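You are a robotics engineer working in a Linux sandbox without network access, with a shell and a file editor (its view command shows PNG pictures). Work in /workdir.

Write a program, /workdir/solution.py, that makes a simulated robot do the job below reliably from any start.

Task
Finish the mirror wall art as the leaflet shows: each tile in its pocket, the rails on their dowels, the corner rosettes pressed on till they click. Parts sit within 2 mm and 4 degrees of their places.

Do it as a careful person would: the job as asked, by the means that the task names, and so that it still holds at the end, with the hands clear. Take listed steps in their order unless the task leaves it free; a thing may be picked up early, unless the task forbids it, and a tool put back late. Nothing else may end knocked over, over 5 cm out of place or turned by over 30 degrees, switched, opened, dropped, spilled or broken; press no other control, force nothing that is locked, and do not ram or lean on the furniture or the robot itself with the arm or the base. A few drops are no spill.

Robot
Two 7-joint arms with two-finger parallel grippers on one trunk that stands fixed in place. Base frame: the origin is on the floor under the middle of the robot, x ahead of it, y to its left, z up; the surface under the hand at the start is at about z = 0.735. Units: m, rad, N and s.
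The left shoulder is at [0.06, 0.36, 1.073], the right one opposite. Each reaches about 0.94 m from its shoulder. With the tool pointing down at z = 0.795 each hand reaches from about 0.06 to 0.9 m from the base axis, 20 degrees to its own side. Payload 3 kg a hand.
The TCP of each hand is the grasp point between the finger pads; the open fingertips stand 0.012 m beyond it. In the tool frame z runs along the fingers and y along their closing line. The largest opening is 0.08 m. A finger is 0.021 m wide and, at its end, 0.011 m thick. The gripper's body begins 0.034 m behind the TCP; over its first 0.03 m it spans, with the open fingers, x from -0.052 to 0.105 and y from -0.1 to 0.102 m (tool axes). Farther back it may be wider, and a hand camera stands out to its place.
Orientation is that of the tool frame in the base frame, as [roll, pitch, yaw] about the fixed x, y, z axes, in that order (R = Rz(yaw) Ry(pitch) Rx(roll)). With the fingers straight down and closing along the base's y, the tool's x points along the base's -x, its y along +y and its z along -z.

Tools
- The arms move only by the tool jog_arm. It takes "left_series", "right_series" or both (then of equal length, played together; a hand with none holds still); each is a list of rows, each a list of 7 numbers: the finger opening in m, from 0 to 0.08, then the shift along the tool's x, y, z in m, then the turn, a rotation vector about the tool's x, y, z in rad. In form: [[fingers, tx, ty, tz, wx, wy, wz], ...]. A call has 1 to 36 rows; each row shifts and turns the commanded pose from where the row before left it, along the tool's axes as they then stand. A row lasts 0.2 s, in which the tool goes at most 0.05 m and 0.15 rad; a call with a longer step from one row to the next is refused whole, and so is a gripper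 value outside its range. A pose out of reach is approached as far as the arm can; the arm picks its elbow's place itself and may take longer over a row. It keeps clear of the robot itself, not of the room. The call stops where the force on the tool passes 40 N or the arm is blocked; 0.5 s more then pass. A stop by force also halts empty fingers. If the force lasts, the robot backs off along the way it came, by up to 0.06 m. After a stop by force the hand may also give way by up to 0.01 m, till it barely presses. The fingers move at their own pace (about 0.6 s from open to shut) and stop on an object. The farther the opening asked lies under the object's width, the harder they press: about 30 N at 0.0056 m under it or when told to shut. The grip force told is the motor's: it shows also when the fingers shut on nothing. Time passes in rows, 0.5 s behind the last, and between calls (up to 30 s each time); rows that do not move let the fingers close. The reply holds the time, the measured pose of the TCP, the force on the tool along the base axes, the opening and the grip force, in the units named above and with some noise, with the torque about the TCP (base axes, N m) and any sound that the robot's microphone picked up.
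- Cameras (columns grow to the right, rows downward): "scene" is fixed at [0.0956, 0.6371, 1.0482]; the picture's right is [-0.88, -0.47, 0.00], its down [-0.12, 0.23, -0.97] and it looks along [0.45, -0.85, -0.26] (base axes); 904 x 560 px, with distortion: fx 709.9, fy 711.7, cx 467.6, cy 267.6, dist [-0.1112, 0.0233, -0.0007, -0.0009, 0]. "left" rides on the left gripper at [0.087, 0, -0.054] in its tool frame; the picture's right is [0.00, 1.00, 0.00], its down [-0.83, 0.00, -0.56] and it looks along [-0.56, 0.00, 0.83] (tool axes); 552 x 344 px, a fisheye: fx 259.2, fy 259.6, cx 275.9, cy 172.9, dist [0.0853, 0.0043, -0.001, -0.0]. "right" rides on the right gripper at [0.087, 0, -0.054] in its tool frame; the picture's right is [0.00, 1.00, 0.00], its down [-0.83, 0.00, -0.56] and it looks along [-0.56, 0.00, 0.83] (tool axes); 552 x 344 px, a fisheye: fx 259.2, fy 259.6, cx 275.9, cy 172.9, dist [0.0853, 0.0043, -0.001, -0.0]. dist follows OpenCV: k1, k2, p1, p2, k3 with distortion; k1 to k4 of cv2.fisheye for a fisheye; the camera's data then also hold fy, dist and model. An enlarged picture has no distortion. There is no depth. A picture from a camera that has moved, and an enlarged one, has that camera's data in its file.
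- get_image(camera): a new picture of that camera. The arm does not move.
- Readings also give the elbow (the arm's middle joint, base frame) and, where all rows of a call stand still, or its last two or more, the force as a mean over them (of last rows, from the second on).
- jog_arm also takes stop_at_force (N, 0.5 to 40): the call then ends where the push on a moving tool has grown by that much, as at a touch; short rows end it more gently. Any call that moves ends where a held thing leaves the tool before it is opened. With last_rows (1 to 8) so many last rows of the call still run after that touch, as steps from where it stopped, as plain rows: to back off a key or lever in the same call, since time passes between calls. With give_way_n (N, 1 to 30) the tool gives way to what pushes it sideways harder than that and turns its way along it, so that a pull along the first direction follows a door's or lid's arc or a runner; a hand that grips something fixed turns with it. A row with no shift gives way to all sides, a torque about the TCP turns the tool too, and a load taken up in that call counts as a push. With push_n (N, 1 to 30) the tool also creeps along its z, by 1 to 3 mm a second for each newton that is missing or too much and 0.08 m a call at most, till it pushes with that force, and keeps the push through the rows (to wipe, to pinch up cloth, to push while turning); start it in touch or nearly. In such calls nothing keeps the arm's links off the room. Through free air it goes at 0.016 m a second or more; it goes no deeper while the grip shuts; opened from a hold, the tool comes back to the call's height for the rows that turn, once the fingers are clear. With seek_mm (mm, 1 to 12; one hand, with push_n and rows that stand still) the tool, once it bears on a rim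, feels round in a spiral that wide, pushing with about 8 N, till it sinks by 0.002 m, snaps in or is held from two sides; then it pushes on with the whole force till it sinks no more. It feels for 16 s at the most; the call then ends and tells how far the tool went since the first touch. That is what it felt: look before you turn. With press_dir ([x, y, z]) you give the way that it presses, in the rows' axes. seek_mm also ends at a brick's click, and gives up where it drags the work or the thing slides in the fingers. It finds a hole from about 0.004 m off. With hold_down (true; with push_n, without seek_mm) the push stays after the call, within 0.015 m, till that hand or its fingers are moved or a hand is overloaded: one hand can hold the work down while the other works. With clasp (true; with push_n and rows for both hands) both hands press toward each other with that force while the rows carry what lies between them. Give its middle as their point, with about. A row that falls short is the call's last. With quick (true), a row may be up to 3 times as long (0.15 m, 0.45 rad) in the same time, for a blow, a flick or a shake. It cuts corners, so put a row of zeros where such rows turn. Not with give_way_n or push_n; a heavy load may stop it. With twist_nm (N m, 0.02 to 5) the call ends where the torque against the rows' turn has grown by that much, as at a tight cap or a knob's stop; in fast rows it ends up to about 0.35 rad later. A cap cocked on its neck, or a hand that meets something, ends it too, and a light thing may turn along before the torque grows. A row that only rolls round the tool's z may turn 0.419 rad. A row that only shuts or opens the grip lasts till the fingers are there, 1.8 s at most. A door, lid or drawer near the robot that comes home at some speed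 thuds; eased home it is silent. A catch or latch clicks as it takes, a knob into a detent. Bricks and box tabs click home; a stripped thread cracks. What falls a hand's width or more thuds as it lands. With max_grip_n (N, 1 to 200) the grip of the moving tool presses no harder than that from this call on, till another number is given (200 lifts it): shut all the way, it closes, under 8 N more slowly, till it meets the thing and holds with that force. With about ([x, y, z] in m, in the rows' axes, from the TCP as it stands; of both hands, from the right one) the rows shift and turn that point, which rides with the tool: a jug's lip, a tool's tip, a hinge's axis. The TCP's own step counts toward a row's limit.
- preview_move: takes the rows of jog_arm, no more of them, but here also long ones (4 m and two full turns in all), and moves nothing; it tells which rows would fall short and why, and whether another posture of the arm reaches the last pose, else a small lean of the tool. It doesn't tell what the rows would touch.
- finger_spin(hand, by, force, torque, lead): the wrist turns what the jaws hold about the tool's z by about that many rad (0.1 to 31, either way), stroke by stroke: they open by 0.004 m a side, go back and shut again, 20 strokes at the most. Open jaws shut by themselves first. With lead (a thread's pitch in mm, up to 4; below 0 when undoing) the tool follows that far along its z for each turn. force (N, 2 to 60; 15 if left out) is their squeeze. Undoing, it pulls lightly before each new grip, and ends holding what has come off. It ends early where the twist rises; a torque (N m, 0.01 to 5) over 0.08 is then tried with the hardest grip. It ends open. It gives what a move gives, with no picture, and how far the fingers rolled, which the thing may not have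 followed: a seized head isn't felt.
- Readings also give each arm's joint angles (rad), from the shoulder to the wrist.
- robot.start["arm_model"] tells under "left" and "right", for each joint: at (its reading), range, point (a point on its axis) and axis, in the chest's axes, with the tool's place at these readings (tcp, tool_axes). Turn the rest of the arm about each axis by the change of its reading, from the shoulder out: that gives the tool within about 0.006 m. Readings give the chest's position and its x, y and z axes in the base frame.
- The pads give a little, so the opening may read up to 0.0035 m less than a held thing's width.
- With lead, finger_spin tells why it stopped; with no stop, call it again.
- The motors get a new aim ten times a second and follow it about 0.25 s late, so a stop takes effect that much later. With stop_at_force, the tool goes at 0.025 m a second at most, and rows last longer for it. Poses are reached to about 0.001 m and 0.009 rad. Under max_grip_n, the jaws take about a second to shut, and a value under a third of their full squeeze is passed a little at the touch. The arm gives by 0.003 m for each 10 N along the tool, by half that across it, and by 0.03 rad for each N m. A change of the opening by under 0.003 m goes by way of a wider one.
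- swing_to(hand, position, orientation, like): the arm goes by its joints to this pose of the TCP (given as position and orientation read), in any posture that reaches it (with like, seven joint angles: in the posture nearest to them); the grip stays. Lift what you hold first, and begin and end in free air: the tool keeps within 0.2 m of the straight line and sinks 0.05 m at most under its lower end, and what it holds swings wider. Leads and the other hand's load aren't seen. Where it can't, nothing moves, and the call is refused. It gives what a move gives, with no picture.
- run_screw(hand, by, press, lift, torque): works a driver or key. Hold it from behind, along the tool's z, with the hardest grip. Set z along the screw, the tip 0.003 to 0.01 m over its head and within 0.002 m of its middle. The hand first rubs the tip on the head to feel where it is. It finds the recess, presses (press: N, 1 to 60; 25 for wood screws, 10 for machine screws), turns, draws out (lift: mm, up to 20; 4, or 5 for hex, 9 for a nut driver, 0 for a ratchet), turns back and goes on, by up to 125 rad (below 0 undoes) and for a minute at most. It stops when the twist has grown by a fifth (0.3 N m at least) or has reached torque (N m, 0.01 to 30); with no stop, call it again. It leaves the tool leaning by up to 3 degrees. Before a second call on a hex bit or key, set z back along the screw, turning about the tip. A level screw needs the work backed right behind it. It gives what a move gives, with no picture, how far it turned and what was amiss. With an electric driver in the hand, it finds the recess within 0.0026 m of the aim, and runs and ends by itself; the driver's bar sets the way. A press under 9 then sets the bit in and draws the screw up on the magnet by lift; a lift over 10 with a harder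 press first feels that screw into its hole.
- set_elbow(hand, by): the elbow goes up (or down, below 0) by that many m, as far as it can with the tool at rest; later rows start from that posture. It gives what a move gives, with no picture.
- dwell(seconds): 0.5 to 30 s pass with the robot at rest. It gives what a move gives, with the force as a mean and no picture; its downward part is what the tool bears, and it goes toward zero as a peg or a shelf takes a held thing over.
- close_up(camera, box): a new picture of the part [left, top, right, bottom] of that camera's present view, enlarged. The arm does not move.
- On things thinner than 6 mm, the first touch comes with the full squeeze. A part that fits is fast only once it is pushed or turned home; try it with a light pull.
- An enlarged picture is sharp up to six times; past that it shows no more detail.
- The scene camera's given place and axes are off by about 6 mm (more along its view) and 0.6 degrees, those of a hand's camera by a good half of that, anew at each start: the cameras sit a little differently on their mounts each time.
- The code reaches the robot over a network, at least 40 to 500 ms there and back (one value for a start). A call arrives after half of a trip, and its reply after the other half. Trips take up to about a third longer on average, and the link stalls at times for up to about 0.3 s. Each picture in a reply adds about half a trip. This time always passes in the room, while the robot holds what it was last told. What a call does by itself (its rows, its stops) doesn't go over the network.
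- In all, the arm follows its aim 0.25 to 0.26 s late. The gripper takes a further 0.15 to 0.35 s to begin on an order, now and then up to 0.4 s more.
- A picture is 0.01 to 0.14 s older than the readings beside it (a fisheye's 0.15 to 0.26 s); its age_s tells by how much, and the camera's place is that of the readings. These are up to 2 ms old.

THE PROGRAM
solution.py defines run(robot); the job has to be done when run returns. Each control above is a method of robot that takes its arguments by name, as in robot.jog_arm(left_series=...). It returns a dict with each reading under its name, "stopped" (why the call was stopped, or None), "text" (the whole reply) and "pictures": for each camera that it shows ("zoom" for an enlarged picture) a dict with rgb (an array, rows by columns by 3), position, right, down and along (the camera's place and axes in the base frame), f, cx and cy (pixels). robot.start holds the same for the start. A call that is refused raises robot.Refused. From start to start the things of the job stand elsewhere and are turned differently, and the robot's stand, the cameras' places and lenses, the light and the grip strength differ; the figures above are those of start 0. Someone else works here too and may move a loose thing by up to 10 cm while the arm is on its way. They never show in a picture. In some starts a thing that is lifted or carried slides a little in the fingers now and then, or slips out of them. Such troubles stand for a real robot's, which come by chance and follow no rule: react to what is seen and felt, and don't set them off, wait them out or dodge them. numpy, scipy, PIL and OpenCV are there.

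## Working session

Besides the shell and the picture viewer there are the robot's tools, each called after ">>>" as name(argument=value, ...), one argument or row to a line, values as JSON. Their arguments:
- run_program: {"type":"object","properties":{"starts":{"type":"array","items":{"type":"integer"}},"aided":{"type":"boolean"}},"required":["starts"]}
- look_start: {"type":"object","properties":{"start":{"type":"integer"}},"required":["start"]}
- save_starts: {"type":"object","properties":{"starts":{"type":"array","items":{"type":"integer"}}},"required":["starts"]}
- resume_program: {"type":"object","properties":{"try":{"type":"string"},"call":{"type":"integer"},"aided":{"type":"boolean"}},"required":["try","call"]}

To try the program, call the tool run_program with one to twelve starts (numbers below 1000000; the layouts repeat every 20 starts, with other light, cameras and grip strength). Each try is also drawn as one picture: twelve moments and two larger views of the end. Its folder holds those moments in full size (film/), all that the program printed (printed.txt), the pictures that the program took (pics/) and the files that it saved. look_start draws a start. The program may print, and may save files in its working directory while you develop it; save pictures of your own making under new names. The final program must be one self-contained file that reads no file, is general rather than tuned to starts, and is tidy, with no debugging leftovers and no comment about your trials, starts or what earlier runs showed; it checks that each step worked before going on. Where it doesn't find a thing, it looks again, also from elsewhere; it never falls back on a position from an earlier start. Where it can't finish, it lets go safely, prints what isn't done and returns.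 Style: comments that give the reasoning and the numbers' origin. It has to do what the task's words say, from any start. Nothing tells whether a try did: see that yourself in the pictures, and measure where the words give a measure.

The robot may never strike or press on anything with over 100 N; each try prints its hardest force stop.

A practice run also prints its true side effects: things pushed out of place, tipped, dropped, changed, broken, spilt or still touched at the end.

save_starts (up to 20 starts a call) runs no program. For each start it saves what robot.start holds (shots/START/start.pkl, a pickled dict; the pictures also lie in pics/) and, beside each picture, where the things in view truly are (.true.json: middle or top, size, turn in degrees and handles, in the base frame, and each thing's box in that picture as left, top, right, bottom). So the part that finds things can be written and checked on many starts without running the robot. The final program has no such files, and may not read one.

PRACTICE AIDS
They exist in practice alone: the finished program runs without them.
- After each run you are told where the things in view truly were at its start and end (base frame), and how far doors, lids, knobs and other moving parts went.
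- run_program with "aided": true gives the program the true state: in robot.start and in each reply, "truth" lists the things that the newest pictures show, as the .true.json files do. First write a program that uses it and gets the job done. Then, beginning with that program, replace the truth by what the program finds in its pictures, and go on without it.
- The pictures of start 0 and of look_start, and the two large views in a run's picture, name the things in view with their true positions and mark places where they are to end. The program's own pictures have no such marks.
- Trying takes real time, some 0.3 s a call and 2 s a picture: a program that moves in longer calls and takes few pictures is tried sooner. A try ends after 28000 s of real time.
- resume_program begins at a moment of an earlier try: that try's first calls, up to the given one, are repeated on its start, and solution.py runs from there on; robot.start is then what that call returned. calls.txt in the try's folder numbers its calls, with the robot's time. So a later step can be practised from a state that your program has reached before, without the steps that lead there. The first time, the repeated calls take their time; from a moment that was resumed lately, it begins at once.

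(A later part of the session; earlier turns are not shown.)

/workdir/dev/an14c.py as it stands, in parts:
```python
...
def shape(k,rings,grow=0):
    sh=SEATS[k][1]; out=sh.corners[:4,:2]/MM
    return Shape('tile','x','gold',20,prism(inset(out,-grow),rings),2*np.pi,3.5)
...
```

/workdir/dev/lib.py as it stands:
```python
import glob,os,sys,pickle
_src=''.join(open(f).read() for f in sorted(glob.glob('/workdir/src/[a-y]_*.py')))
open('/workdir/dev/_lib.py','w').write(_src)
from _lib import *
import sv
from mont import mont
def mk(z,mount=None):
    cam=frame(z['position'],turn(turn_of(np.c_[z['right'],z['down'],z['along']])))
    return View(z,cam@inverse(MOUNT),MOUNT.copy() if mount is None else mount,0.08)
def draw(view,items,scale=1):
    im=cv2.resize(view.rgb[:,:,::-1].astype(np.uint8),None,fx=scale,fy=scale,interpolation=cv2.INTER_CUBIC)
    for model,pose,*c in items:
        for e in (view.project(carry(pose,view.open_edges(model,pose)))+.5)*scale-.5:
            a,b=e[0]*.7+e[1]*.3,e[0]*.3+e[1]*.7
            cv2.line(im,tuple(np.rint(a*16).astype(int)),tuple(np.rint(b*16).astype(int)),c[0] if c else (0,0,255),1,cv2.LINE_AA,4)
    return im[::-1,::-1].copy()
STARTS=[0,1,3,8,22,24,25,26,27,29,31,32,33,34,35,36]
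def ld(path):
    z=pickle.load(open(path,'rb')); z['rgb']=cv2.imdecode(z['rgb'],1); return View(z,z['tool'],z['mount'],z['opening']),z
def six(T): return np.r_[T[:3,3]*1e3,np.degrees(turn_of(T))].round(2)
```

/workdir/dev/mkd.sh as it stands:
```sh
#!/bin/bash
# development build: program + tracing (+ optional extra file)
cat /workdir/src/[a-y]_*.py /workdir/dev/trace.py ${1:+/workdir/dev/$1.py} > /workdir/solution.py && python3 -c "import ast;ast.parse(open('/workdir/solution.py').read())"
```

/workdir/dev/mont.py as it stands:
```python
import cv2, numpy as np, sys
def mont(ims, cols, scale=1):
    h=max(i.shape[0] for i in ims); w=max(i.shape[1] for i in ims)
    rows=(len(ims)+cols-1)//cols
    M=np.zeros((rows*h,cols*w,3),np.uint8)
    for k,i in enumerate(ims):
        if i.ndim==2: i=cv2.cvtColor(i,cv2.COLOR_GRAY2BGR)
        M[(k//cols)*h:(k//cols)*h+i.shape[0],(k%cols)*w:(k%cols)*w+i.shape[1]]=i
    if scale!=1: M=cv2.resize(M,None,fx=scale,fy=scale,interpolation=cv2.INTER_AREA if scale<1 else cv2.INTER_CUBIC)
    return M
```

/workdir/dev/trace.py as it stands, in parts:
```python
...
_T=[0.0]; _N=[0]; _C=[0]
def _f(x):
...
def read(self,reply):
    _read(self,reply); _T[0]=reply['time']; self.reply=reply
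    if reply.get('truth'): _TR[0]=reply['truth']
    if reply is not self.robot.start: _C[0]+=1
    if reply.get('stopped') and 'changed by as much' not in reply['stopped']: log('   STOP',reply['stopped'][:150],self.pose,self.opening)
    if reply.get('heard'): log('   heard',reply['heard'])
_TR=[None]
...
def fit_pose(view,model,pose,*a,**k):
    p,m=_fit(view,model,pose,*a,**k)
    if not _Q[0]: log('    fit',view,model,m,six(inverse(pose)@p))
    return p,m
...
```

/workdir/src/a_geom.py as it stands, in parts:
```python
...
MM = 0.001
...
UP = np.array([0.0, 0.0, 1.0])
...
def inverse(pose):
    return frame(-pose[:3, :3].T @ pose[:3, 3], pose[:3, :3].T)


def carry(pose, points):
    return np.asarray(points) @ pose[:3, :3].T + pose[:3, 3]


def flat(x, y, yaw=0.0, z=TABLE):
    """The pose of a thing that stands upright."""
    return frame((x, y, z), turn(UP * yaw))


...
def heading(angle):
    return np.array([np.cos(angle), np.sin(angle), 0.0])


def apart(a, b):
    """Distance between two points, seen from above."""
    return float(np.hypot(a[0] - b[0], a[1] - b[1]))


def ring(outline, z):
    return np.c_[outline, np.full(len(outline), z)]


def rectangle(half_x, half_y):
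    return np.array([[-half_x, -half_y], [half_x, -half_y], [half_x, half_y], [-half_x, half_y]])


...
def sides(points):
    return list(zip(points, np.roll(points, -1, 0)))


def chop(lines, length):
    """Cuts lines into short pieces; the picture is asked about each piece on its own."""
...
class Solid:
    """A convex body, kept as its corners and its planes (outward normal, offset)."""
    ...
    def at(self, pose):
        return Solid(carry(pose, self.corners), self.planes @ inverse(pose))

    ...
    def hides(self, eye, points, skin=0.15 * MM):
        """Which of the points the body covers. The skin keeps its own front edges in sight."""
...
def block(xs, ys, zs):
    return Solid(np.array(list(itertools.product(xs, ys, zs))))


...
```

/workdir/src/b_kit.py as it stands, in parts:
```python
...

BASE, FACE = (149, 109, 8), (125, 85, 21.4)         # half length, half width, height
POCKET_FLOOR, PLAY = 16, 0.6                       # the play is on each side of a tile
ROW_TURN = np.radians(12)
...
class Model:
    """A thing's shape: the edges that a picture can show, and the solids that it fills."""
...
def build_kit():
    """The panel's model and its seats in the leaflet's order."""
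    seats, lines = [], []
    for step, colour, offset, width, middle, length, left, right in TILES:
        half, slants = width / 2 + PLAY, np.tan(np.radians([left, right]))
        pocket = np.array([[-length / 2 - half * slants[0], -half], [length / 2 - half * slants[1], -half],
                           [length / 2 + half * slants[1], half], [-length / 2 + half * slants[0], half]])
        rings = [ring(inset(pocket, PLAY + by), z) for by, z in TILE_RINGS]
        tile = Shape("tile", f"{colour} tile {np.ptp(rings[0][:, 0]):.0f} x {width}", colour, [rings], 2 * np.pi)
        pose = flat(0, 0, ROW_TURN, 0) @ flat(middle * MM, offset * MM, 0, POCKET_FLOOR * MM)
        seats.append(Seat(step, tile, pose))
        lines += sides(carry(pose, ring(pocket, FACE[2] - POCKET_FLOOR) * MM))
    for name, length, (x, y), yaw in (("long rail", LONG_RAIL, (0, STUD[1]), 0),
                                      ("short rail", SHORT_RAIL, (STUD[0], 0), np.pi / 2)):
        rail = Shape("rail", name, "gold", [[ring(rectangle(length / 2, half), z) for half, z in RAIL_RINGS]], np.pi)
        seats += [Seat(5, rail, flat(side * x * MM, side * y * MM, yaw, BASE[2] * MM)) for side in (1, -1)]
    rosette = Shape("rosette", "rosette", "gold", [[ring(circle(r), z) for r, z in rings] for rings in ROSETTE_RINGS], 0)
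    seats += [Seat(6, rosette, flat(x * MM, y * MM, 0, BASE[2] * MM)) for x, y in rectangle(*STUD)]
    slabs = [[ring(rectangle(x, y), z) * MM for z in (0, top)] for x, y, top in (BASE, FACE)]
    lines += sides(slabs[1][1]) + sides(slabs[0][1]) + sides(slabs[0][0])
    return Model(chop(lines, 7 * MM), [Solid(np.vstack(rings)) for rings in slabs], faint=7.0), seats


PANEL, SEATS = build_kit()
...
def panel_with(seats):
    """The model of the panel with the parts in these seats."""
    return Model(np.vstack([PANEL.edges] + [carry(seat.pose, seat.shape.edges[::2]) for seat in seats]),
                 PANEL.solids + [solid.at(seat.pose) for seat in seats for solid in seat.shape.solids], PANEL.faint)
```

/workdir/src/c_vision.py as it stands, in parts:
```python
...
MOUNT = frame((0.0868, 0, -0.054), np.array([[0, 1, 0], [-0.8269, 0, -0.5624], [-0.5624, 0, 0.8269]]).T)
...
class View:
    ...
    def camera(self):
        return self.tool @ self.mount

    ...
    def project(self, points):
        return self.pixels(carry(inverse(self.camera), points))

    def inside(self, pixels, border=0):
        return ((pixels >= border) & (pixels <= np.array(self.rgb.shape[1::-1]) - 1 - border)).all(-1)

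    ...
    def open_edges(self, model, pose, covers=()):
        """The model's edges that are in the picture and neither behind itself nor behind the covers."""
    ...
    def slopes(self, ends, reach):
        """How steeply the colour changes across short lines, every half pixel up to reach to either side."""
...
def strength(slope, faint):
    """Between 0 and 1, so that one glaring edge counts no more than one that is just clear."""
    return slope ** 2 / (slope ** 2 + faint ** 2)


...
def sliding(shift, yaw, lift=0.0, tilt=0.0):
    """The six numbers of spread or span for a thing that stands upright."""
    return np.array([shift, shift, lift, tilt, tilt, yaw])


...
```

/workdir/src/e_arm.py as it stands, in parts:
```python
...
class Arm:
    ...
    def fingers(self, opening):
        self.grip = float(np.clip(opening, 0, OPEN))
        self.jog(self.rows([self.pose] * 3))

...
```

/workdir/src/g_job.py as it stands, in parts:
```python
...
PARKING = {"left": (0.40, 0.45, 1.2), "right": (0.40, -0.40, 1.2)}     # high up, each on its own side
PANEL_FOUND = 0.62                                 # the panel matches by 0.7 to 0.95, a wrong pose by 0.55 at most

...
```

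```bash
cd /workdir/dev; cat > an20.py <<'E'
from lib import *
def show(path):
    v,z=ld(path)
    seats=[SEATS[i] for i in z['filled']]
    model=panel_with(seats)
    im=v.rgb[:,:,::-1].astype(np.uint8).copy()
    cov=v.fingers()
    pose,m=fit_pose(v,model,z['panel'],sliding(2*MM,0.01),sliding(4*MM,0.015),cov)
    edges=v.open_edges(model,pose,cov)
    ends=v.project(carry(pose,edges))
    sl,_=v.slopes(ends,1)
    st=strength(sl.max(1),model.faint)
    for e,s in zip(ends,st):
        a,b=e[0]*.7+e[1]*.3,e[0]*.3+e[1]*.7
        cv2.line(im,tuple(np.rint(a*16).astype(int)),tuple(np.rint(b*16).astype(int)),(0,255,0) if s>.5 else (0,0,255),1,cv2.LINE_AA,4)
    return im[::-1,::-1].copy()
import sys
ims=[show(f'../runs/016_start22/v{n}.pkl') for n in (26,63,75,97)]
cv2.imwrite('o.png',np.vstack([np.hstack(ims[:2]),np.hstack(ims[2:])]))
E
python3 an20.py
```

```text
(no output)
```

View /workdir/dev/o.png

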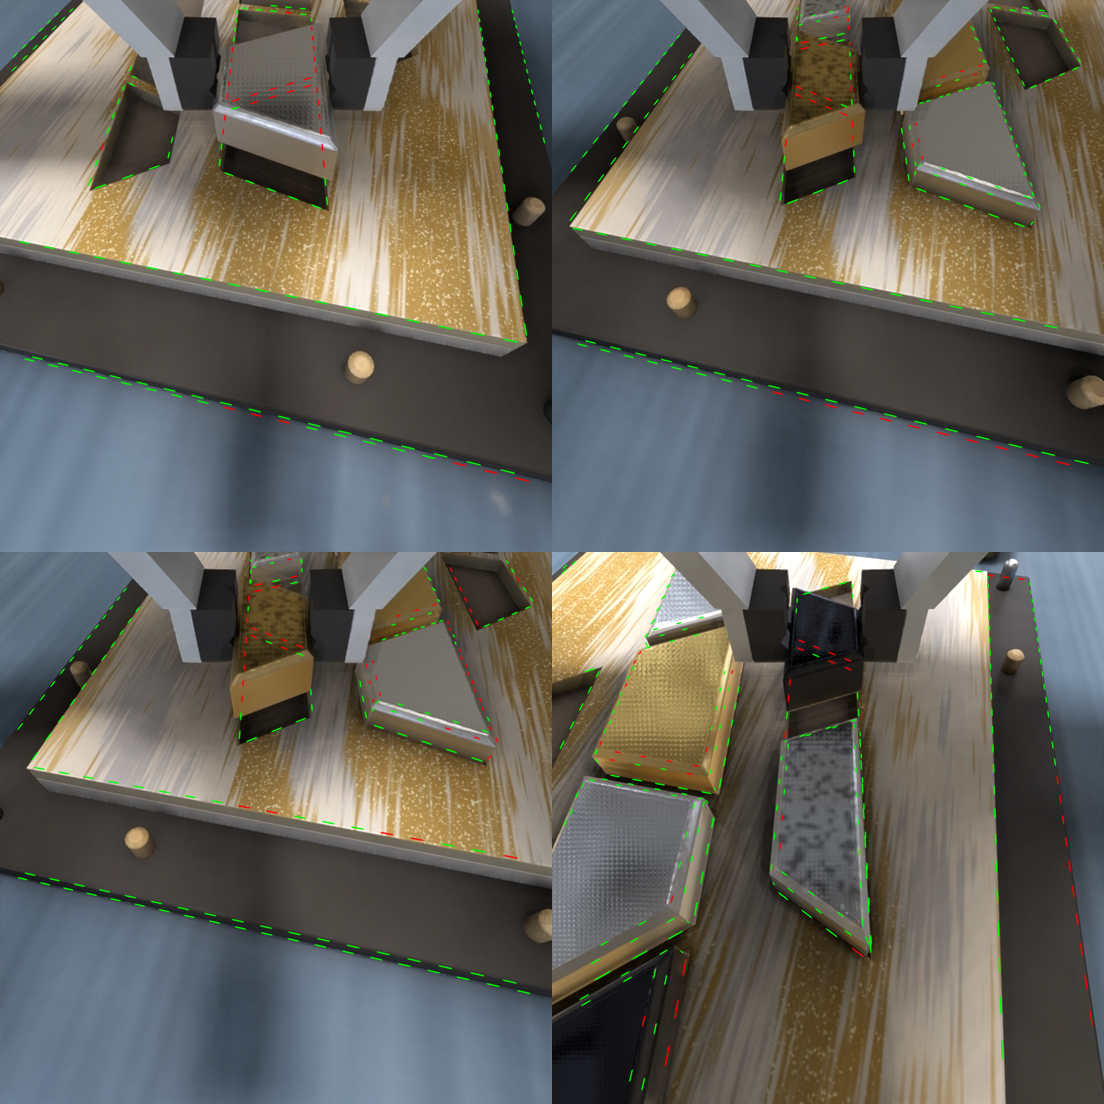

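```bash
cd /workdir/dev; cat > an21.py <<'E'
from lib import *
import glob
# per class edge profiles on hover and check views
cls={}
n=len(PANEL.edges)
mid=PANEL.edges.mean(1)/MM
z=mid[:,2]
onface=(np.abs(np.abs(mid[:,0])-125)<.01)|(np.abs(np.abs(mid[:,1])-85)<.01)
cls['pocket']=PANEL.edges[(z>20)&~onface]
cls['face']=PANEL.edges[(z>20)&onface]
cls['basetop']=PANEL.edges[(z>7)&(z<9)]
cls['basebot']=PANEL.edges[z<1]
for run in sys.argv[1:]:
  for f in sorted(glob.glob(f'../runs/{run}/v*.pkl'),key=lambda s:int(s.split('/v')[-1][:-4])):
    v,zz=ld(f)
    if zz.get('panel') is None or zz.get('held') is None: continue
    if apart(v.tool[:3,3],zz['panel'][:3,3])>0.14: continue
    seats=[SEATS[i] for i in zz['filled']]
    cov=v.fingers()+[block((-.035,.035),(-.016,.016),(0,.02)).at(v.tool)]
    solids=panel_with(seats).solids
    pose,m=fit_pose(v,Model(PANEL.edges,solids,7),zz['panel'],sliding(2*MM,0.01),(),cov)
    out=[f.split('/')[-1],round(m,2),six(inverse(zz['panel'])@pose)[[0,1,5]]]
    for k,e in cls.items():
        e=v.open_edges(Model(e,solids),pose,cov)
        if len(e)<3: continue
        ends=v.project(carry(pose,e)); sl,ac=v.slopes(ends,4)
        c=v.project(carry(pose,e.mean(1)+UP*MM))-ends.mean(1)
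        sg=np.sign((c*ac).sum(1))
        out.append(f"{k} n{len(e)} s{np.median(sl[:,6:11].max(1)):.0f} o{np.median((sl.argmax(1)-8)/2*sg):.1f}")
    print(*out)
E
python3 an21.py 016_start22 016_start24
```

```text
v14.pkl 0.76 [ 0.12 -0.06 -0.13] pocket n24 s44 o-0.5 face n46 s54 o-0.5 basetop n38 s25 o0.5 basebot n19 s18 o1.5
v15.pkl 0.66 [ 0.29 -0.3   0.03] pocket n14 s25 o-2.0 face n33 s36 o0.0 basetop n22 s17 o-0.5 basebot n17 s9 o3.5
v16.pkl 0.73 [ 0.15 -0.27  0.03] pocket n17 s41 o-1.0 face n43 s48 o-0.5 basetop n35 s25 o0.5 basebot n18 s9 o3.0
v21.pkl 0.85 [0.3  0.42 0.08] pocket n64 s40 o-0.5 face n24 s66 o-0.5 basetop n15 s37 o1.0
v26.pkl 0.63 [-0.02  0.36 -0.08] pocket n15 s11 o-2.5 face n46 s51 o0.0 basetop n37 s28 o-0.5 basebot n19 s8 o3.5
v37.pkl 0.82 [-0.22  0.41  0.08] pocket n86 s37 o-0.5 face n21 s64 o0.0 basetop n11 s39 o1.0
v42.pkl 0.67 [-0.02 -0.1  -0.05] pocket n16 s26 o-2.0 face n44 s56 o0.0 basetop n37 s27 o0.0 basebot n19 s9 o3.0
v59.pkl 0.77 [ 0.    0.42 -0.04] pocket n33 s31 o-1.0 face n24 s60 o-0.5 basetop n30 s28 o0.0
v63.pkl 0.52 [-0.35 -0.4  -0.02] pocket n32 s14 o-1.8 face n30 s46 o1.2 basetop n30 s29 o-0.5 basebot n19 s7 o4.0
v75.pkl 0.5 [-0.19 -0.01  0.29] pocket n24 s19 o-1.0 face n29 s34 o1.0 basetop n32 s27 o-0.2 basebot n20 s5 o4.0
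v86.pkl 0.58 [0.31 0.33 0.22] pocket n32 s21 o0.0 face n30 s41 o0.8 basetop n32 s27 o-0.5 basebot n19 s9 o4.0
v97.pkl 0.76 [ 0.19  0.48 -0.01] pocket n31 s38 o0.0 face n27 s56 o-0.5 basetop n30 s27 o1.0
v16.pkl 0.72 [-0.4   0.01  0.12] pocket n76 s28 o-1.0 face n21 s51 o-0.5 basetop n8 s24 o1.0
v20.pkl 0.66 [ 0.27 -0.36 -0.09] pocket n23 s31 o-2.0 face n44 s45 o0.0 basetop n35 s23 o0.0 basebot n19 s6 o0.0
v26.pkl 0.64 [ 0.5   0.59 -0.  ] pocket n17 s26 o-1.5 face n43 s34 o-1.0 basetop n37 s22 o0.0 basebot n19 s10 o0.0
v38.pkl 0.62 [-0.08  0.09 -0.06] pocket n16 s29 o-1.0 face n43 s36 o0.0 basetop n35 s24 o0.0 basebot n19 s6 o4.0
v41.pkl 0.64 [-0.58  0.18  0.11] pocket n86 s23 o-1.0 face n16 s33 o-0.5 basetop n12 s16 o1.0
v62.pkl 0.68 [-0.37  0.44  0.12] pocket n94 s23 o-0.5 face n19 s33 o0.0 basetop n12 s13 o1.5
```

```bash
cd /workdir/dev; python3 - <<'E'
from lib import *
v,z=ld('../runs/016_start22/v63.pkl')
im=v.rgb[:,:,::-1].astype(np.uint8)[::-1,::-1]
a=cv2.resize(np.clip(im[200:420,0:276].astype(float)*1.8,0,255).astype(np.uint8),None,fx=4,fy=4,interpolation=cv2.INTER_CUBIC)
cv2.imwrite('o.png',a)
E
```

```text
(no output)
```

View /workdir/dev/o.png

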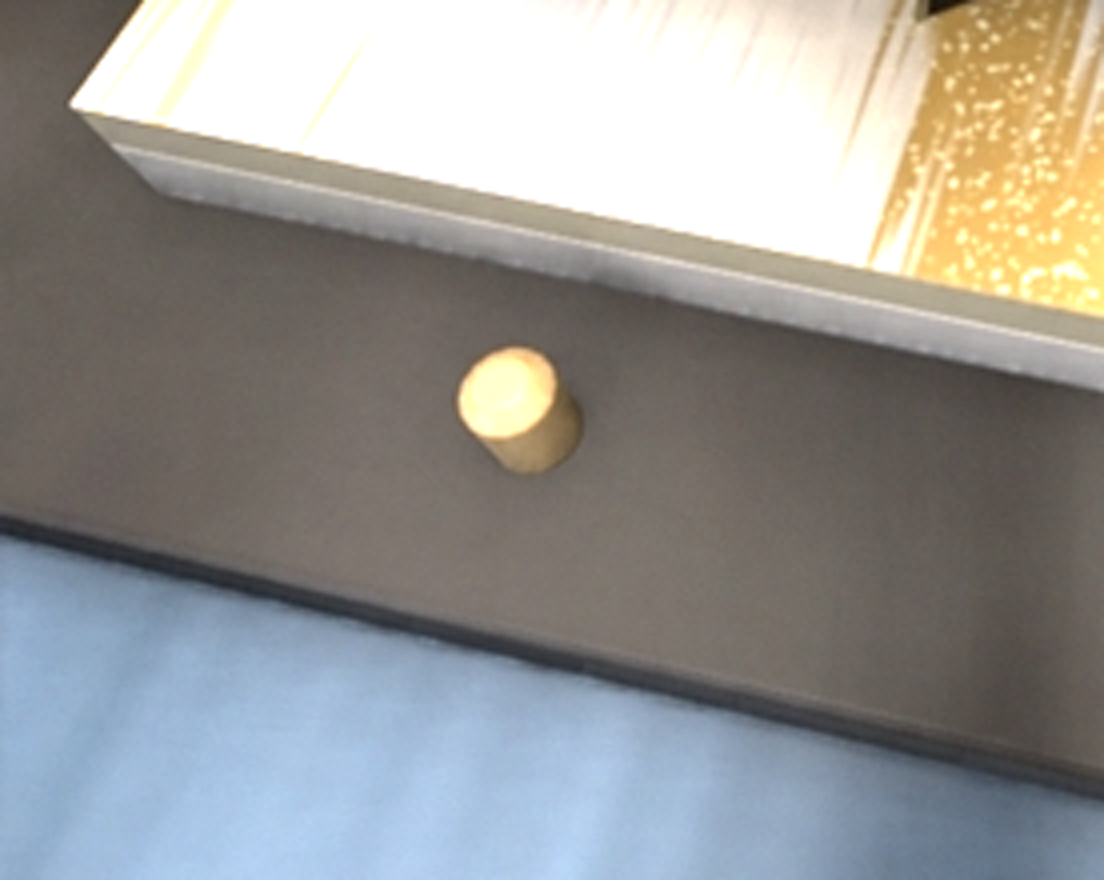

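```bash
cd /workdir/dev; cat > an22.py <<'E'
from lib import *
import glob
views=[]
mid=PANEL.edges.mean(1)/MM
face=PANEL.edges[mid[:,2]>20]
for run in ['016_start22','016_start24','015_start22','014_start25']:
  for f in sorted(glob.glob(f'../runs/{run}/v*.pkl'),key=lambda s:int(s.split('/v')[-1][:-4])):
    v,zz=ld(f)
    if zz.get('panel') is None or np.allclose(v.mount,MOUNT): continue
    if apart(v.tool[:3,3],zz['panel'][:3,3])>0.2 or v.tool[2,3]>1.0: continue
    seats=[SEATS[i] for i in zz.get('filled',[])]
    cov=v.fingers()+([block((-.035,.035),(-.016,.016),(0,.02)).at(v.tool)] if zz.get('held') is not None else [])
    solids=panel_with(seats).solids
    if len(v.open_edges(Model(face,solids),zz['panel'],cov))<50: continue
    pose,m=fit_pose(v,Model(face,solids,7),zz['panel'],sliding(2*MM,0.01),(),cov)
    if m>0.6: views.append((v,pose,cov+[s.at(pose) for s in solids[2:]]))
print(len(views))
pickle.dump([(None,p) for v,p,c in views],open('x.pkl','wb'))
def tomo(lines,us,zs,own):
    acc=np.zeros((len(zs),len(us))); n=0
    for v,pose,cov in views:
        for a,b,out in lines:
            e=chop([(a*MM,b*MM)],10*MM)
            ends=v.project(carry(pose,e)); ok=v.inside(ends,15).all(1)
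            for s in cov+[s.at(pose) for s in own]: ok&=~s.hides(v.camera[:3,3],carry(pose,e.mean(1)))
            if ok.sum()<2: continue
            e=e[ok]; ends=ends[ok]
            sl,ac=v.slopes(ends,20); st=sl/(sl.max(1,keepdims=True)+5)
            du=((v.project(carry(pose,e.mean(1)+out*MM))-ends.mean(1))*ac).sum(1); dz=((v.project(carry(pose,e.mean(1)+UP*MM))-ends.mean(1))*ac).sum(1)
            w=np.hypot(du,dz)**2
            for k in range(len(e)):
                acc+=w[k]*np.interp(us[None,:]*du[k]+zs[:,None]*dz[k],np.arange(-40,41)/2,st[k]); n+=w[k]
    return acc/n
us=np.arange(-4,4.01,.1)
ims=[]
for (X,Y,Z),zs,own in (((149,109,8),np.arange(3,-10,-.1),PANEL.solids[1:]),((125,85,21.4),np.arange(3,-10,-.1),[])):
  for kind in 'xy':
    if kind=='x': lines=[(np.array([s*X,-Y,Z]),np.array([s*X,Y,Z]),np.array([s,0,0])) for s in(1,-1)]
    else: lines=[(np.array([-X,s*Y,Z]),np.array([X,s*Y,Z]),np.array([0,s,0])) for s in(1,-1)]
    a=tomo(lines,us,zs,own); r,c=np.unravel_index(a.argmax(),a.shape); print(X,kind,a.max().round(2),us[c].round(1),zs[r].round(1))
    im=cv2.resize((a/a.max()*255).astype(np.uint8),None,fx=3,fy=3); im=cv2.applyColorMap(im,cv2.COLORMAP_JET)
    cv2.drawMarker(im,(121,91),(255,255,255)); ims.append(im)
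cv2.imwrite('o.png',np.hstack(ims))
E
python3 an22.py
```

```text
38
149 x 0.6 0.3 -0.6
149 y 0.64 -0.1 0.5
125 x 0.78 0.0 -0.0
125 y 0.85 0.0 -0.2
```

View /workdir/dev/o.png

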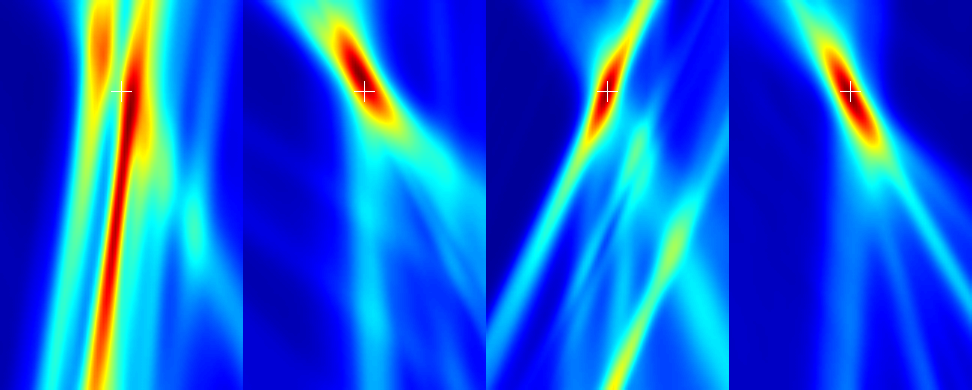

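```bash
cd /workdir/dev; cat > an23.py <<'E'
from lib import *
import glob
mid=PANEL.edges.mean(1)/MM
face=PANEL.edges[mid[:,2]>20]
def base(x,y,z,zb): return chop(sides(ring(rectangle(x,y),z)*MM)+sides(ring(rectangle(x,y),zb)*MM),7*MM),Solid(np.vstack([ring(rectangle(x,y),zz)*MM for zz in (0,z)]))
data=[]
for run in ['016_start22','016_start24','015_start22','014_start25']:
  for f in sorted(glob.glob(f'../runs/{run}/v*.pkl'),key=lambda s:int(s.split('/v')[-1][:-4])):
    v,zz=ld(f)
    if zz.get('panel') is None or np.allclose(v.mount,MOUNT) or 'filled' not in zz: continue
    if apart(v.tool[:3,3],zz['panel'][:3,3])>0.14 or v.tool[2,3]>1.0: continue
    data.append((v,zz))
rng=np.random.default_rng(0)
wr=[[flat(*(heading(rng.uniform(0,7))*rng.uniform(.008,.06))[:2],rng.normal()*.03,0) for _ in range(4)] for _ in data]
for name,(be,bs),tiles in (('old',base(149,109,8,0),1),('new',base(148.4,108.4,9.4,0),1),('new notiles',base(148.4,108.4,9.4,0),0),('new2',base(148.5,108.5,9,0),0)):
    T=[];W=[];D=[]
    for (v,zz),ws in zip(data,wr):
        seats=[SEATS[i] for i in zz['filled']]
        cov=v.fingers()+([block((-.035,.035),(-.016,.016),(0,.02)).at(v.tool)] if zz.get('held') is not None else [])
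        pw=panel_with(seats)
        model=Model(np.vstack([face,be]+([pw.edges[len(PANEL.edges):]] if tiles else [])),[bs]+pw.solids[1:],7)
        p,m=fit_pose(v,model,zz['panel'],sliding(2*MM,0.01),sliding(4*MM,0.015),cov); T.append(m); D.append(six(inverse(zz['panel'])@p)[[0,1,5]])
        W+=[fit_pose(v,model,zz['panel']@w,sliding(2*MM,0.01),sliding(4*MM,0.015),cov)[1] for w in ws]
    print(name,len(T),'true',np.sort(T)[:8].round(2),np.median(T).round(2),'wrong',np.sort(W)[-8:].round(2),np.median(W).round(2),np.abs(D).max(0),np.std(D,0).round(2))
E
time python3 an23.py
```

```text
old 39 true [0.52 0.52 0.55 0.56 0.58 0.59 0.62 0.64] 0.72 wrong [0.41 0.42 0.43 0.43 0.45 0.45 0.48 0.88] 0.21 [1.12 3.48 0.94] [0.43 0.76 0.35]
new 39 true [0.56 0.57 0.61 0.61 0.62 0.63 0.65 0.66] 0.74 wrong [0.41 0.42 0.43 0.43 0.43 0.44 0.51 0.87] 0.2 [1.02 3.6  0.95] [0.34 0.8  0.35]
new notiles 39 true [0.65 0.67 0.68 0.68 0.7  0.7  0.7  0.7 ] 0.8 wrong [0.42 0.43 0.44 0.45 0.48 0.53 0.56 0.9 ] 0.21 [1.05 3.62 0.96] [0.35 0.81 0.35]
new2 39 true [0.67 0.67 0.69 0.69 0.71 0.71 0.71 0.71] 0.8 wrong [0.43 0.43 0.44 0.44 0.47 0.53 0.54 0.9 ] 0.21 [0.98 3.59 0.95] [0.36 0.8  0.35]
real	0m44.053s
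user	1m5.454s
sys	0m2.353s
```

```bash
cd /workdir; python3 - <<'E'
import re
p='src/b_kit.py'; s=open(p).read()
s=s.replace("BASE, FACE = (149, 109, 8), (125, 85, 21.4)         # half length, half width, height\nPOCKET_FLOOR, PLAY = 16, 0.6                       # the play is on each side of a tile",
"BASE, FACE = (148.5, 108.5, 9), (125, 85, 21.4)    # half length, half width, height of the rim\nLEDGE, POCKET_FLOOR = 8, 16                        # the heights at which rails and rosettes, and tiles, sit\nPLAY = 0.6                                         # on each side of a tile")
s=s.replace("BASE[2] * MM","LEDGE * MM")
s=s.replace('''    """The model of the panel with the parts in these seats."""
    return Model(np.vstack([PANEL.edges] + [carry(seat.pose, seat.shape.edges[::2]) for seat in seats]),''',
'''    """The model of the panel with the parts in these seats. Tiles have play, so their edges are left out."""
    edges = [carry(seat.pose, seat.shape.edges[::2]) for seat in seats if seat.shape.kind != "tile"]
    return Model(np.vstack([PANEL.edges] + edges),''')
open(p,'w').write(s)
p='dev/trace.py'; s=open(p).read()
s=s.replace("    if reply.get('heard')","    with open('joints.txt','a') as f: print(_C[0],round(_T[0]),self.side,_f(self.pose),reply[self.side+'_joint angles'],reply[self.side+'_elbow'],file=f)\n    if reply.get('heard')")
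open(p,'w').write(s)
p='src/g_job.py'; s=open(p).read()
s=s.replace("PANEL_FOUND = 0.62                                 # the panel matches by 0.7 to 0.95, a wrong pose by 0.55 at most","PANEL_FOUND = 0.58                                 # the panel matches by 0.65 to 0.95, a wrong pose by 0.55 at most")
open(p,'w').write(s)
E
dev/mkd.sh
```

```text
(no output)
```

>>> run_program(
  starts=[22,24],
)

```text
start 22: the program ran to its end; ended at 1060 s after 515 calls; force stops 0; side effects: none; picture: runs/017_start22/film.png
truly, at the start (base frame, m): painted art panel middle [0.52, -0.246, 0.745], turned -91.0 degrees; gold mirror tile middle [0.56, 0.038, 0.742], turned 77.0 degrees; black mirror tile middle [0.526, 0.158, 0.742], turned -17.0 degrees; silver mirror tile middle [0.743, 0.126, 0.742], turned 119.0 degrees; silver mirror tile middle [0.409, 0.055, 0.742], turned 97.0 degrees; gold mirror tile middle [0.415, 0.238, 0.742], turned -152.0 degrees; silver mirror tile middle [0.473, 0.059, 0.742], turned -129.0 degrees; black mirror tile middle [0.709, -0.053, 0.742], turned 150.0 degrees; black mirror tile middle [0.39, 0.152, 0.742], turned 126.0 degrees; silver mirror tile middle [0.732, 0.06, 0.742], turned -153.0 degrees; gold mirror tile middle [0.45, -0.041, 0.742], turned -28.0 degrees; long frame rail middle [0.532, -0.424, 0.746], turned 0.0 degrees; long frame rail middle [0.567, -0.473, 0.746], turned -5.0 degrees; short frame rail middle [0.546, -0.556, 0.746], turned 0.0 degrees; short frame rail middle [0.539, -0.612, 0.746], turned 8.0 degrees; corner rosette middle [0.639, 0.024, 0.754], turned 89.0 degrees
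truly, at the end (base frame, m): painted art panel middle [0.521, -0.246, 0.745], turned -91.0 degrees; gold mirror tile middle [0.547, -0.166, 0.758], turned -79.0 degrees; black mirror tile middle [0.555, -0.204, 0.758], turned -79.0 degrees; silver mirror tile middle [0.564, -0.25, 0.758], turned -79.0 degrees; silver mirror tile middle [0.506, -0.171, 0.758], turned -79.0 degrees; gold mirror tile middle [0.515, -0.219, 0.758], turned -79.0 degrees; silver mirror tile middle [0.526, -0.273, 0.758], turned -79.0 degrees; black mirror tile middle [0.535, -0.315, 0.758], turned -79.0 degrees; black mirror tile middle [0.476, -0.239, 0.758], turned -79.0 degrees; silver mirror tile middle [0.484, -0.285, 0.758], turned -79.0 degrees; gold mirror tile middle [0.492, -0.322, 0.758], turned -79.0 degrees; long frame rail middle [0.425, -0.245, 0.755], turned 89.0 degrees; long frame rail middle [0.617, -0.247, 0.755], turned 89.0 degrees; short frame rail middle [0.519, -0.382, 0.755], turned -1.0 degrees; short frame rail middle [0.513, -0.576, 0.746], turned 7.0 degrees; corner rosette middle [0.639, 0.024, 0.754], turned 89.0 degrees
Looking again: the short rail has been moved.
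Looking again: the short rail has been moved.
Looking again: the short rail has been moved.
Looking again: the short rail has been moved.
Looking again: the short rail has been moved.
Looking again: the short rail has been moved.
Not done: short rail, rosette, rosette, rosette, rosette

start 24: the program ran to its end; ended at 542 s after 213 calls; force stops 0; side effects: none; picture: runs/017_start24/film.png
truly, at the start (base frame, m): painted art panel middle [0.355, -0.243, 0.745], turned -87.0 degrees; gold mirror tile middle [0.607, 0.153, 0.742], turned 65.0 degrees; black mirror tile middle [0.513, -0.06, 0.742], turned -76.0 degrees; silver mirror tile middle [0.479, 0.216, 0.742], turned -27.0 degrees; silver mirror tile middle [0.29, 0.064, 0.742], turned 80.0 degrees; gold mirror tile middle [0.285, -0.013, 0.742], turned -89.0 degrees; silver mirror tile middle [0.417, 0.018, 0.742], turned -55.0 degrees; black mirror tile middle [0.347, 0.188, 0.742], turned -111.0 degrees; black mirror tile middle [0.505, 0.152, 0.742], turned 35.0 degrees; silver mirror tile middle [0.429, 0.164, 0.742], turned -9.0 degrees; gold mirror tile middle [0.349, -0.006, 0.742], turned -88.0 degrees; long frame rail middle [0.361, -0.434, 0.746], turned 3.0 degrees; long frame rail middle [0.422, -0.508, 0.746], turned -1.0 degrees; short frame rail middle [0.312, -0.623, 0.746], turned 3.0 degrees; short frame rail middle [0.428, -0.563, 0.746], turned 5.0 degrees; corner rosette middle [0.578, -0.104, 0.754], turned -129.0 degrees
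truly, at the end (base frame, m): painted art panel middle [0.355, -0.243, 0.745], turned -87.0 degrees; gold mirror tile middle [0.607, 0.153, 0.742], turned 65.0 degrees; black mirror tile middle [0.513, -0.06, 0.742], turned -76.0 degrees; silver mirror tile middle [0.479, 0.216, 0.742], turned -27.0 degrees; silver mirror tile middle [0.335, -0.169, 0.758], turned -75.0 degrees; gold mirror tile middle [0.347, -0.216, 0.758], turned -75.0 degrees; silver mirror tile middle [0.362, -0.269, 0.758], turned -75.0 degrees; black mirror tile middle [0.374, -0.31, 0.758], turned -74.0 degrees; black mirror tile middle [0.505, 0.152, 0.742], turned 35.0 degrees; silver mirror tile middle [0.429, 0.164, 0.742], turned -9.0 degrees; gold mirror tile middle [0.349, -0.006, 0.742], turned -88.0 degrees; long frame rail middle [0.361, -0.434, 0.746], turned 3.0 degrees; long frame rail middle [0.422, -0.508, 0.746], turned -1.0 degrees; short frame rail middle [0.312, -0.623, 0.746], turned 3.0 degrees; short frame rail middle [0.428, -0.563, 0.746], turned 5.0 degrees; corner rosette middle [0.578, -0.104, 0.754], turned -129.0 degrees
Looking again: the gold tile 47 x 20 is out of the hands' reach.
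Looking again: the gold tile 47 x 20 is out of the hands' reach.
Looking again: the gold tile 47 x 20 is out of the hands' reach.
Looking again: the gold tile 47 x 20 is out of the hands' reach.
Looking again: the gold tile 47 x 20 is out of the hands' reach.
Looking again: the gold tile 47 x 20 is out of the hands' reach.
Not done: gold tile 47 x 20, black tile 40 x 20, silver tile 57 x 20, black tile 55 x 24, silver tile 45 x 24, gold tile 58 x 24, long rail, long rail, short rail, short rail, rosette, rosette, rosette, rosette
```

```bash
cd /workdir; grep -n "long rail" runs/017_start22/log.txt | head -3 | cut -c1-80; awk '/inspect.*rail/{f=1} f' runs/017_start22/log.txt | cut -c1-200 | head -90
```

```text
9:46s c23  room 0.362 -0.638 3 [520.4, -245.8, 735.0, -91.1] <black tile 55 x 24
176:525s c276  inspect v60 <long rail 0.94 [0.532, -0.424]> False [532.1, -424.3
177:530s c278  inspect v61 <long rail 0.92 [0.532, -0.424]> True [532.4, -424.4,
525s c276  inspect v60 <long rail 0.94 [0.532, -0.424]> False [532.1, -424.3, 734.9, -179.5] [[0.9, 'short rail']]
530s c278  inspect v61 <long rail 0.92 [0.532, -0.424]> True [532.4, -424.4, 734.7, -179.5] [[0.86, 'short rail']]
530s c279 take right <long rail 0.92 [0.532, -0.424]> [0.0, 0.0, 24.0, -0.0] 0.024
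535s c281     fit v62 long rail 0.881 [-0.0, 0.1, 0.0, -0.0, 0.0, 0.0]
540s c284     lower 22.0 6 -> False 22.0 [-0.6, -0.1, 0.1]
542s c285   held [0.2, 0.0, 23.6] 0.017 40.4
542s c285 insert seat11 [424.6, -244.3, 743.0, -90.8]
546s c287     fit v63 long rail 0.8 [-0.0, -0.2, -0.0, 0.0, -0.0, -0.0]
546s c287     fit v63 panel 0.817 [0.6, -0.1, -0.0, 0.0, 0.0, 0.1]
553s c290     lower 12.3 4 -> True 10.2 [-1.3, 1.2, -0.1]
554s c291     lower 2.1 7 -> False 0.4 [-0.2, -1.2, 2.7]
554s c291   push True [-0.7, 1.1, 1.2, 0.1, 0.2, -0.1]
562s c295     fit v64 panel 0.814 [-0.6, 0.3, -0.0, -0.0, -0.0, -0.1]
562s c295     fit v64 long rail 0.843 [0.9, 0.2, 0.0, -0.0, -0.0, 0.2]
562s c295   check seat11 True
566s c297  inspect v65 <long rail 0.95 [0.567, -0.473]> False [566.7, -473.3, 735.0, 175.1] [[0.91, 'short rail']]
570s c299  inspect v66 <long rail 0.92 [0.567, -0.473]> True [567.1, -473.0, 734.8, 175.0] [[0.86, 'short rail']]
570s c300 take right <long rail 0.92 [0.567, -0.473]> [0.0, 0.0, 24.0, -0.0] 0.03
576s c302     fit v67 long rail 0.901 [-0.0, 0.1, 0.0, -0.0, 0.0, 0.0]
583s c307     lower 22.0 6 -> False 22.2 [1.1, -0.9, -0.6]
589s c312   held [-0.5, 0.0, 24.1] 0.017 40.1
589s c312 insert seat10 [616.7, -247.0, 743.0, -90.8]
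594s c314     fit v68 long rail 0.781 [-0.0, 0.0, 0.0, 0.0, -0.0, 0.2]
594s c314     fit v68 panel 0.749 [-3.8, -0.3, -0.0, 0.0, -0.0, -0.1]
598s c317     lower 12.8 4 -> True 3.6 [0.6, 0.6, -0.1]
600s c318     lower 9.2 7 -> True 0.0 [0.4, 0.3, 0.9]
600s c319     fit v69 long rail 0.43 [-0.0, 1.7, 0.0, -0.0, 0.0, 0.0]
600s c319   push False [-0.1, -0.5, 8.7, 0.0, -0.0, 0.1]
603s c321     fit v70 long rail 0.803 [0.0, 0.0, 0.0, 0.0, -0.0, -0.1]
603s c321     fit v70 long rail 0.803 [-0.0, 0.0, 0.0, 0.0, -0.0, -0.0]
603s c321     fit v70 panel 0.841 [-0.0, 0.2, -0.0, 0.0, -0.0, -0.1]
607s c324     lower 12.6 4 -> True 3.0 [-0.4, -0.3, -0.5]
609s c325     lower 9.6 7 -> True 0.0 [-0.7, -0.3, -0.6]
609s c326     fit v71 long rail 0.462 [0.0, 1.9, 0.0, 0.0, -0.0, -0.1]
609s c326   push False [0.2, 1.0, 9.1, -0.7, 0.0, 0.1]
611s c328     fit v72 long rail 0.871 [0.0, 0.3, 0.0, -0.0, 0.0, -0.3]
611s c328     fit v72 long rail 0.846 [0.0, 0.2, 0.5, -0.0, 0.4, -0.2]
611s c328     fit v72 panel 0.826 [0.3, -0.2, -0.0, 0.0, -0.0, 0.0]
615s c330     lower 13.2 4 -> True 4.9 [-0.3, -0.8, -0.7]
618s c331     lower 8.3 7 -> False 6.4 [0.2, -3.4, 3.9]
618s c331   push True [2.3, 0.8, 1.4, 0.1, -0.1, -0.2]
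627s c335     fit v73 panel 0.791 [3.6, 0.6, -0.0, -0.0, -0.0, 0.1]
627s c335     fit v73 long rail 0.814 [0.1, 0.1, 0.0, 0.0, -0.0, -0.0]
627s c335   check seat10 True
631s c337  inspect v74 <short rail 0.90 [0.546, -0.556]> True [545.9, -555.7, 735.1, 179.7] []
631s c337 bring_near <short rail 0.90 [0.546, -0.556]>
631s c338 drag right <short rail 0.90 [0.546, -0.556]> [545.8, -566.6, 771.0, 89.7] [[-0.013, 0.015, 0.0], [0.0, 0.03, 0.0], [-0.013, 0.045, 0.0], [0.0, 0.06, 0.0], [-0.013, 0.075, 0.0], [0.0, 0.09, 0
640s c340     lower 14.0 2 -> True 9.9 [0.6, -0.6, -0.3]
656s c345  inspect v75 <short rail 0.90 [0.546, -0.466]> False [546.3, -465.7, 735.1, 179.7] []
660s c347 TROUBLE the short rail has been moved
660s c347 survey
688s c361     fit v83 panel 0.746 [-0.3, -3.0, 0.0, -0.0, 0.0, -0.8]
688s c361     fit v83 panel 0.723 [0.3, 3.0, 0.0, 0.0, -0.0, -0.8]
688s c361     fit v83 panel 0.749 [0.2, -0.2, 0.0, -0.0, 0.0, 0.1]
688s c361  room 0.36 -0.638 3 [520.8, -246.0, 735.0, -90.8] <short rail 0.86 [0.535, -0.535]> <rosette 0.73 [0.611, -0.057]> <rosette 0.33 [0.461, 0.312]> <rosette 0.26 [0.571, 0.309]> <rosette 0.77 [
698s c363  inspect v84 <short rail 0.88 [0.535, -0.535]> True [534.7, -535.1, 735.1, 179.0] []
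698s c363 bring_near <short rail 0.88 [0.535, -0.535]>
698s c364 drag right <short rail 0.88 [0.535, -0.535]> [534.5, -546.0, 771.0, 89.0] [[-0.013, 0.015, 0.0], [0.001, 0.03, 0.0], [-0.013, 0.045, 0.0], [0.001, 0.06, 0.0], [-0.012, 0.075, 0.0], [0.002, 0
708s c367     lower 14.0 2 -> True 10.1 [-0.1, 0.5, 0.6]
725s c372  inspect v85 <short rail 0.88 [0.536, -0.445]> False [536.2, -445.1, 735.1, 179.0] []
729s c374 TROUBLE the short rail has been moved
729s c374 survey
757s c388     fit v93 panel 0.752 [-0.4, -2.9, 0.0, -0.0, 0.0, -0.8]
757s c388     fit v93 panel 0.723 [0.4, 2.9, 0.0, 0.0, 0.0, -0.8]
757s c388     fit v93 panel 0.753 [-0.1, 0.0, 0.0, -0.0, 0.0, 0.0]
757s c388  room 0.362 -0.638 4 [520.8, -245.9, 735.0, -90.8] <short rail 0.79 [0.53, -0.519]> <rosette 0.75 [0.639, 0.025]> <rosette 0.75 [0.611, -0.058]> <short rail 0.75 [0.54, -0.613]> <rosette 0.2
766s c390  inspect v94 <short rail 0.89 [0.529, -0.519]> True [529.4, -519.0, 735.1, 178.8] []
766s c391 take right <short rail 0.89 [0.529, -0.519]> [0.0, 0.0, 24.0, -0.0] 0.03
772s c393     fit v95 short rail 0.904 [-0.0, 0.5, 0.0, -0.0, 0.0, 0.0]
776s c395     lower 22.0 6 -> False 20.7 [-0.1, -0.2, -0.4]
779s c397   held [-0.4, 0.0, 23.6] 0.016 39.9
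779s c397 insert seat12 [519.0, -381.9, 743.0, 179.2]
782s c399     fit v96 short rail 0.818 [0.1, 0.2, -0.0, -0.0, 0.0, -0.0]
782s c399     fit v96 panel 0.689 [0.4, -0.4, -0.0, 0.0, 0.0, 0.1]
787s c402     lower 12.7 4 -> True 4.2 [-0.6, -0.2, 0.3]
789s c403     lower 8.5 7 -> True 0.2 [0.0, -0.5, 0.9]
789s c404     fit v97 short rail 0.492 [4.0, 0.4, 0.0, 0.0, -0.0, -0.2]
789s c404   push False [-0.5, 0.6, 7.8, 0.3, -0.2, -0.0]
791s c406     fit v98 short rail 0.746 [0.2, -0.0, -0.0, -0.0, 0.0, -0.1]
791s c406     fit v98 short rail 0.845 [-0.2, 0.0, -0.5, 0.0, 1.7, 0.1]
791s c406     fit v98 panel 0.718 [-0.0, -0.1, -0.0, 0.0, 0.0, -0.0]
796s c409     lower 12.5 4 -> True 5.1 [0.2, -0.4, 0.0]
799s c410     lower 7.4 7 -> True 4.3 [-0.6, 1.4, 1.0]
799s c410   push True [-0.2, 0.5, 2.6, 0.2, 0.2, -0.1]
807s c414     fit v99 panel 0.688 [-0.5, 0.2, -0.0, 0.0, 0.0, 0.0]
807s c414     fit v99 short rail 0.84 [-0.3, -0.4, 0.0, -0.0, 0.0, -0.1]
807s c414   check seat12 True
815s c416  inspect v100 <short rail 0.88 [0.539, -0.612]> True [539.1, -612.3, 735.0, -172.0] []
815s c416 bring_near <short rail 0.88 [0.539, -0.612]>
815s c417 drag right <short rail 0.88 [0.539, -0.612]> [539.5, -615.6, 772.9, 98.0] [[-0.015, 0.013, 0.0], [-0.004, 0.03, 0.0], [-0.02, 0.043, 0.0], [-0.008, 0.059, 0.0], [-0.024, 0.072, 0.0], [-0.012
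```

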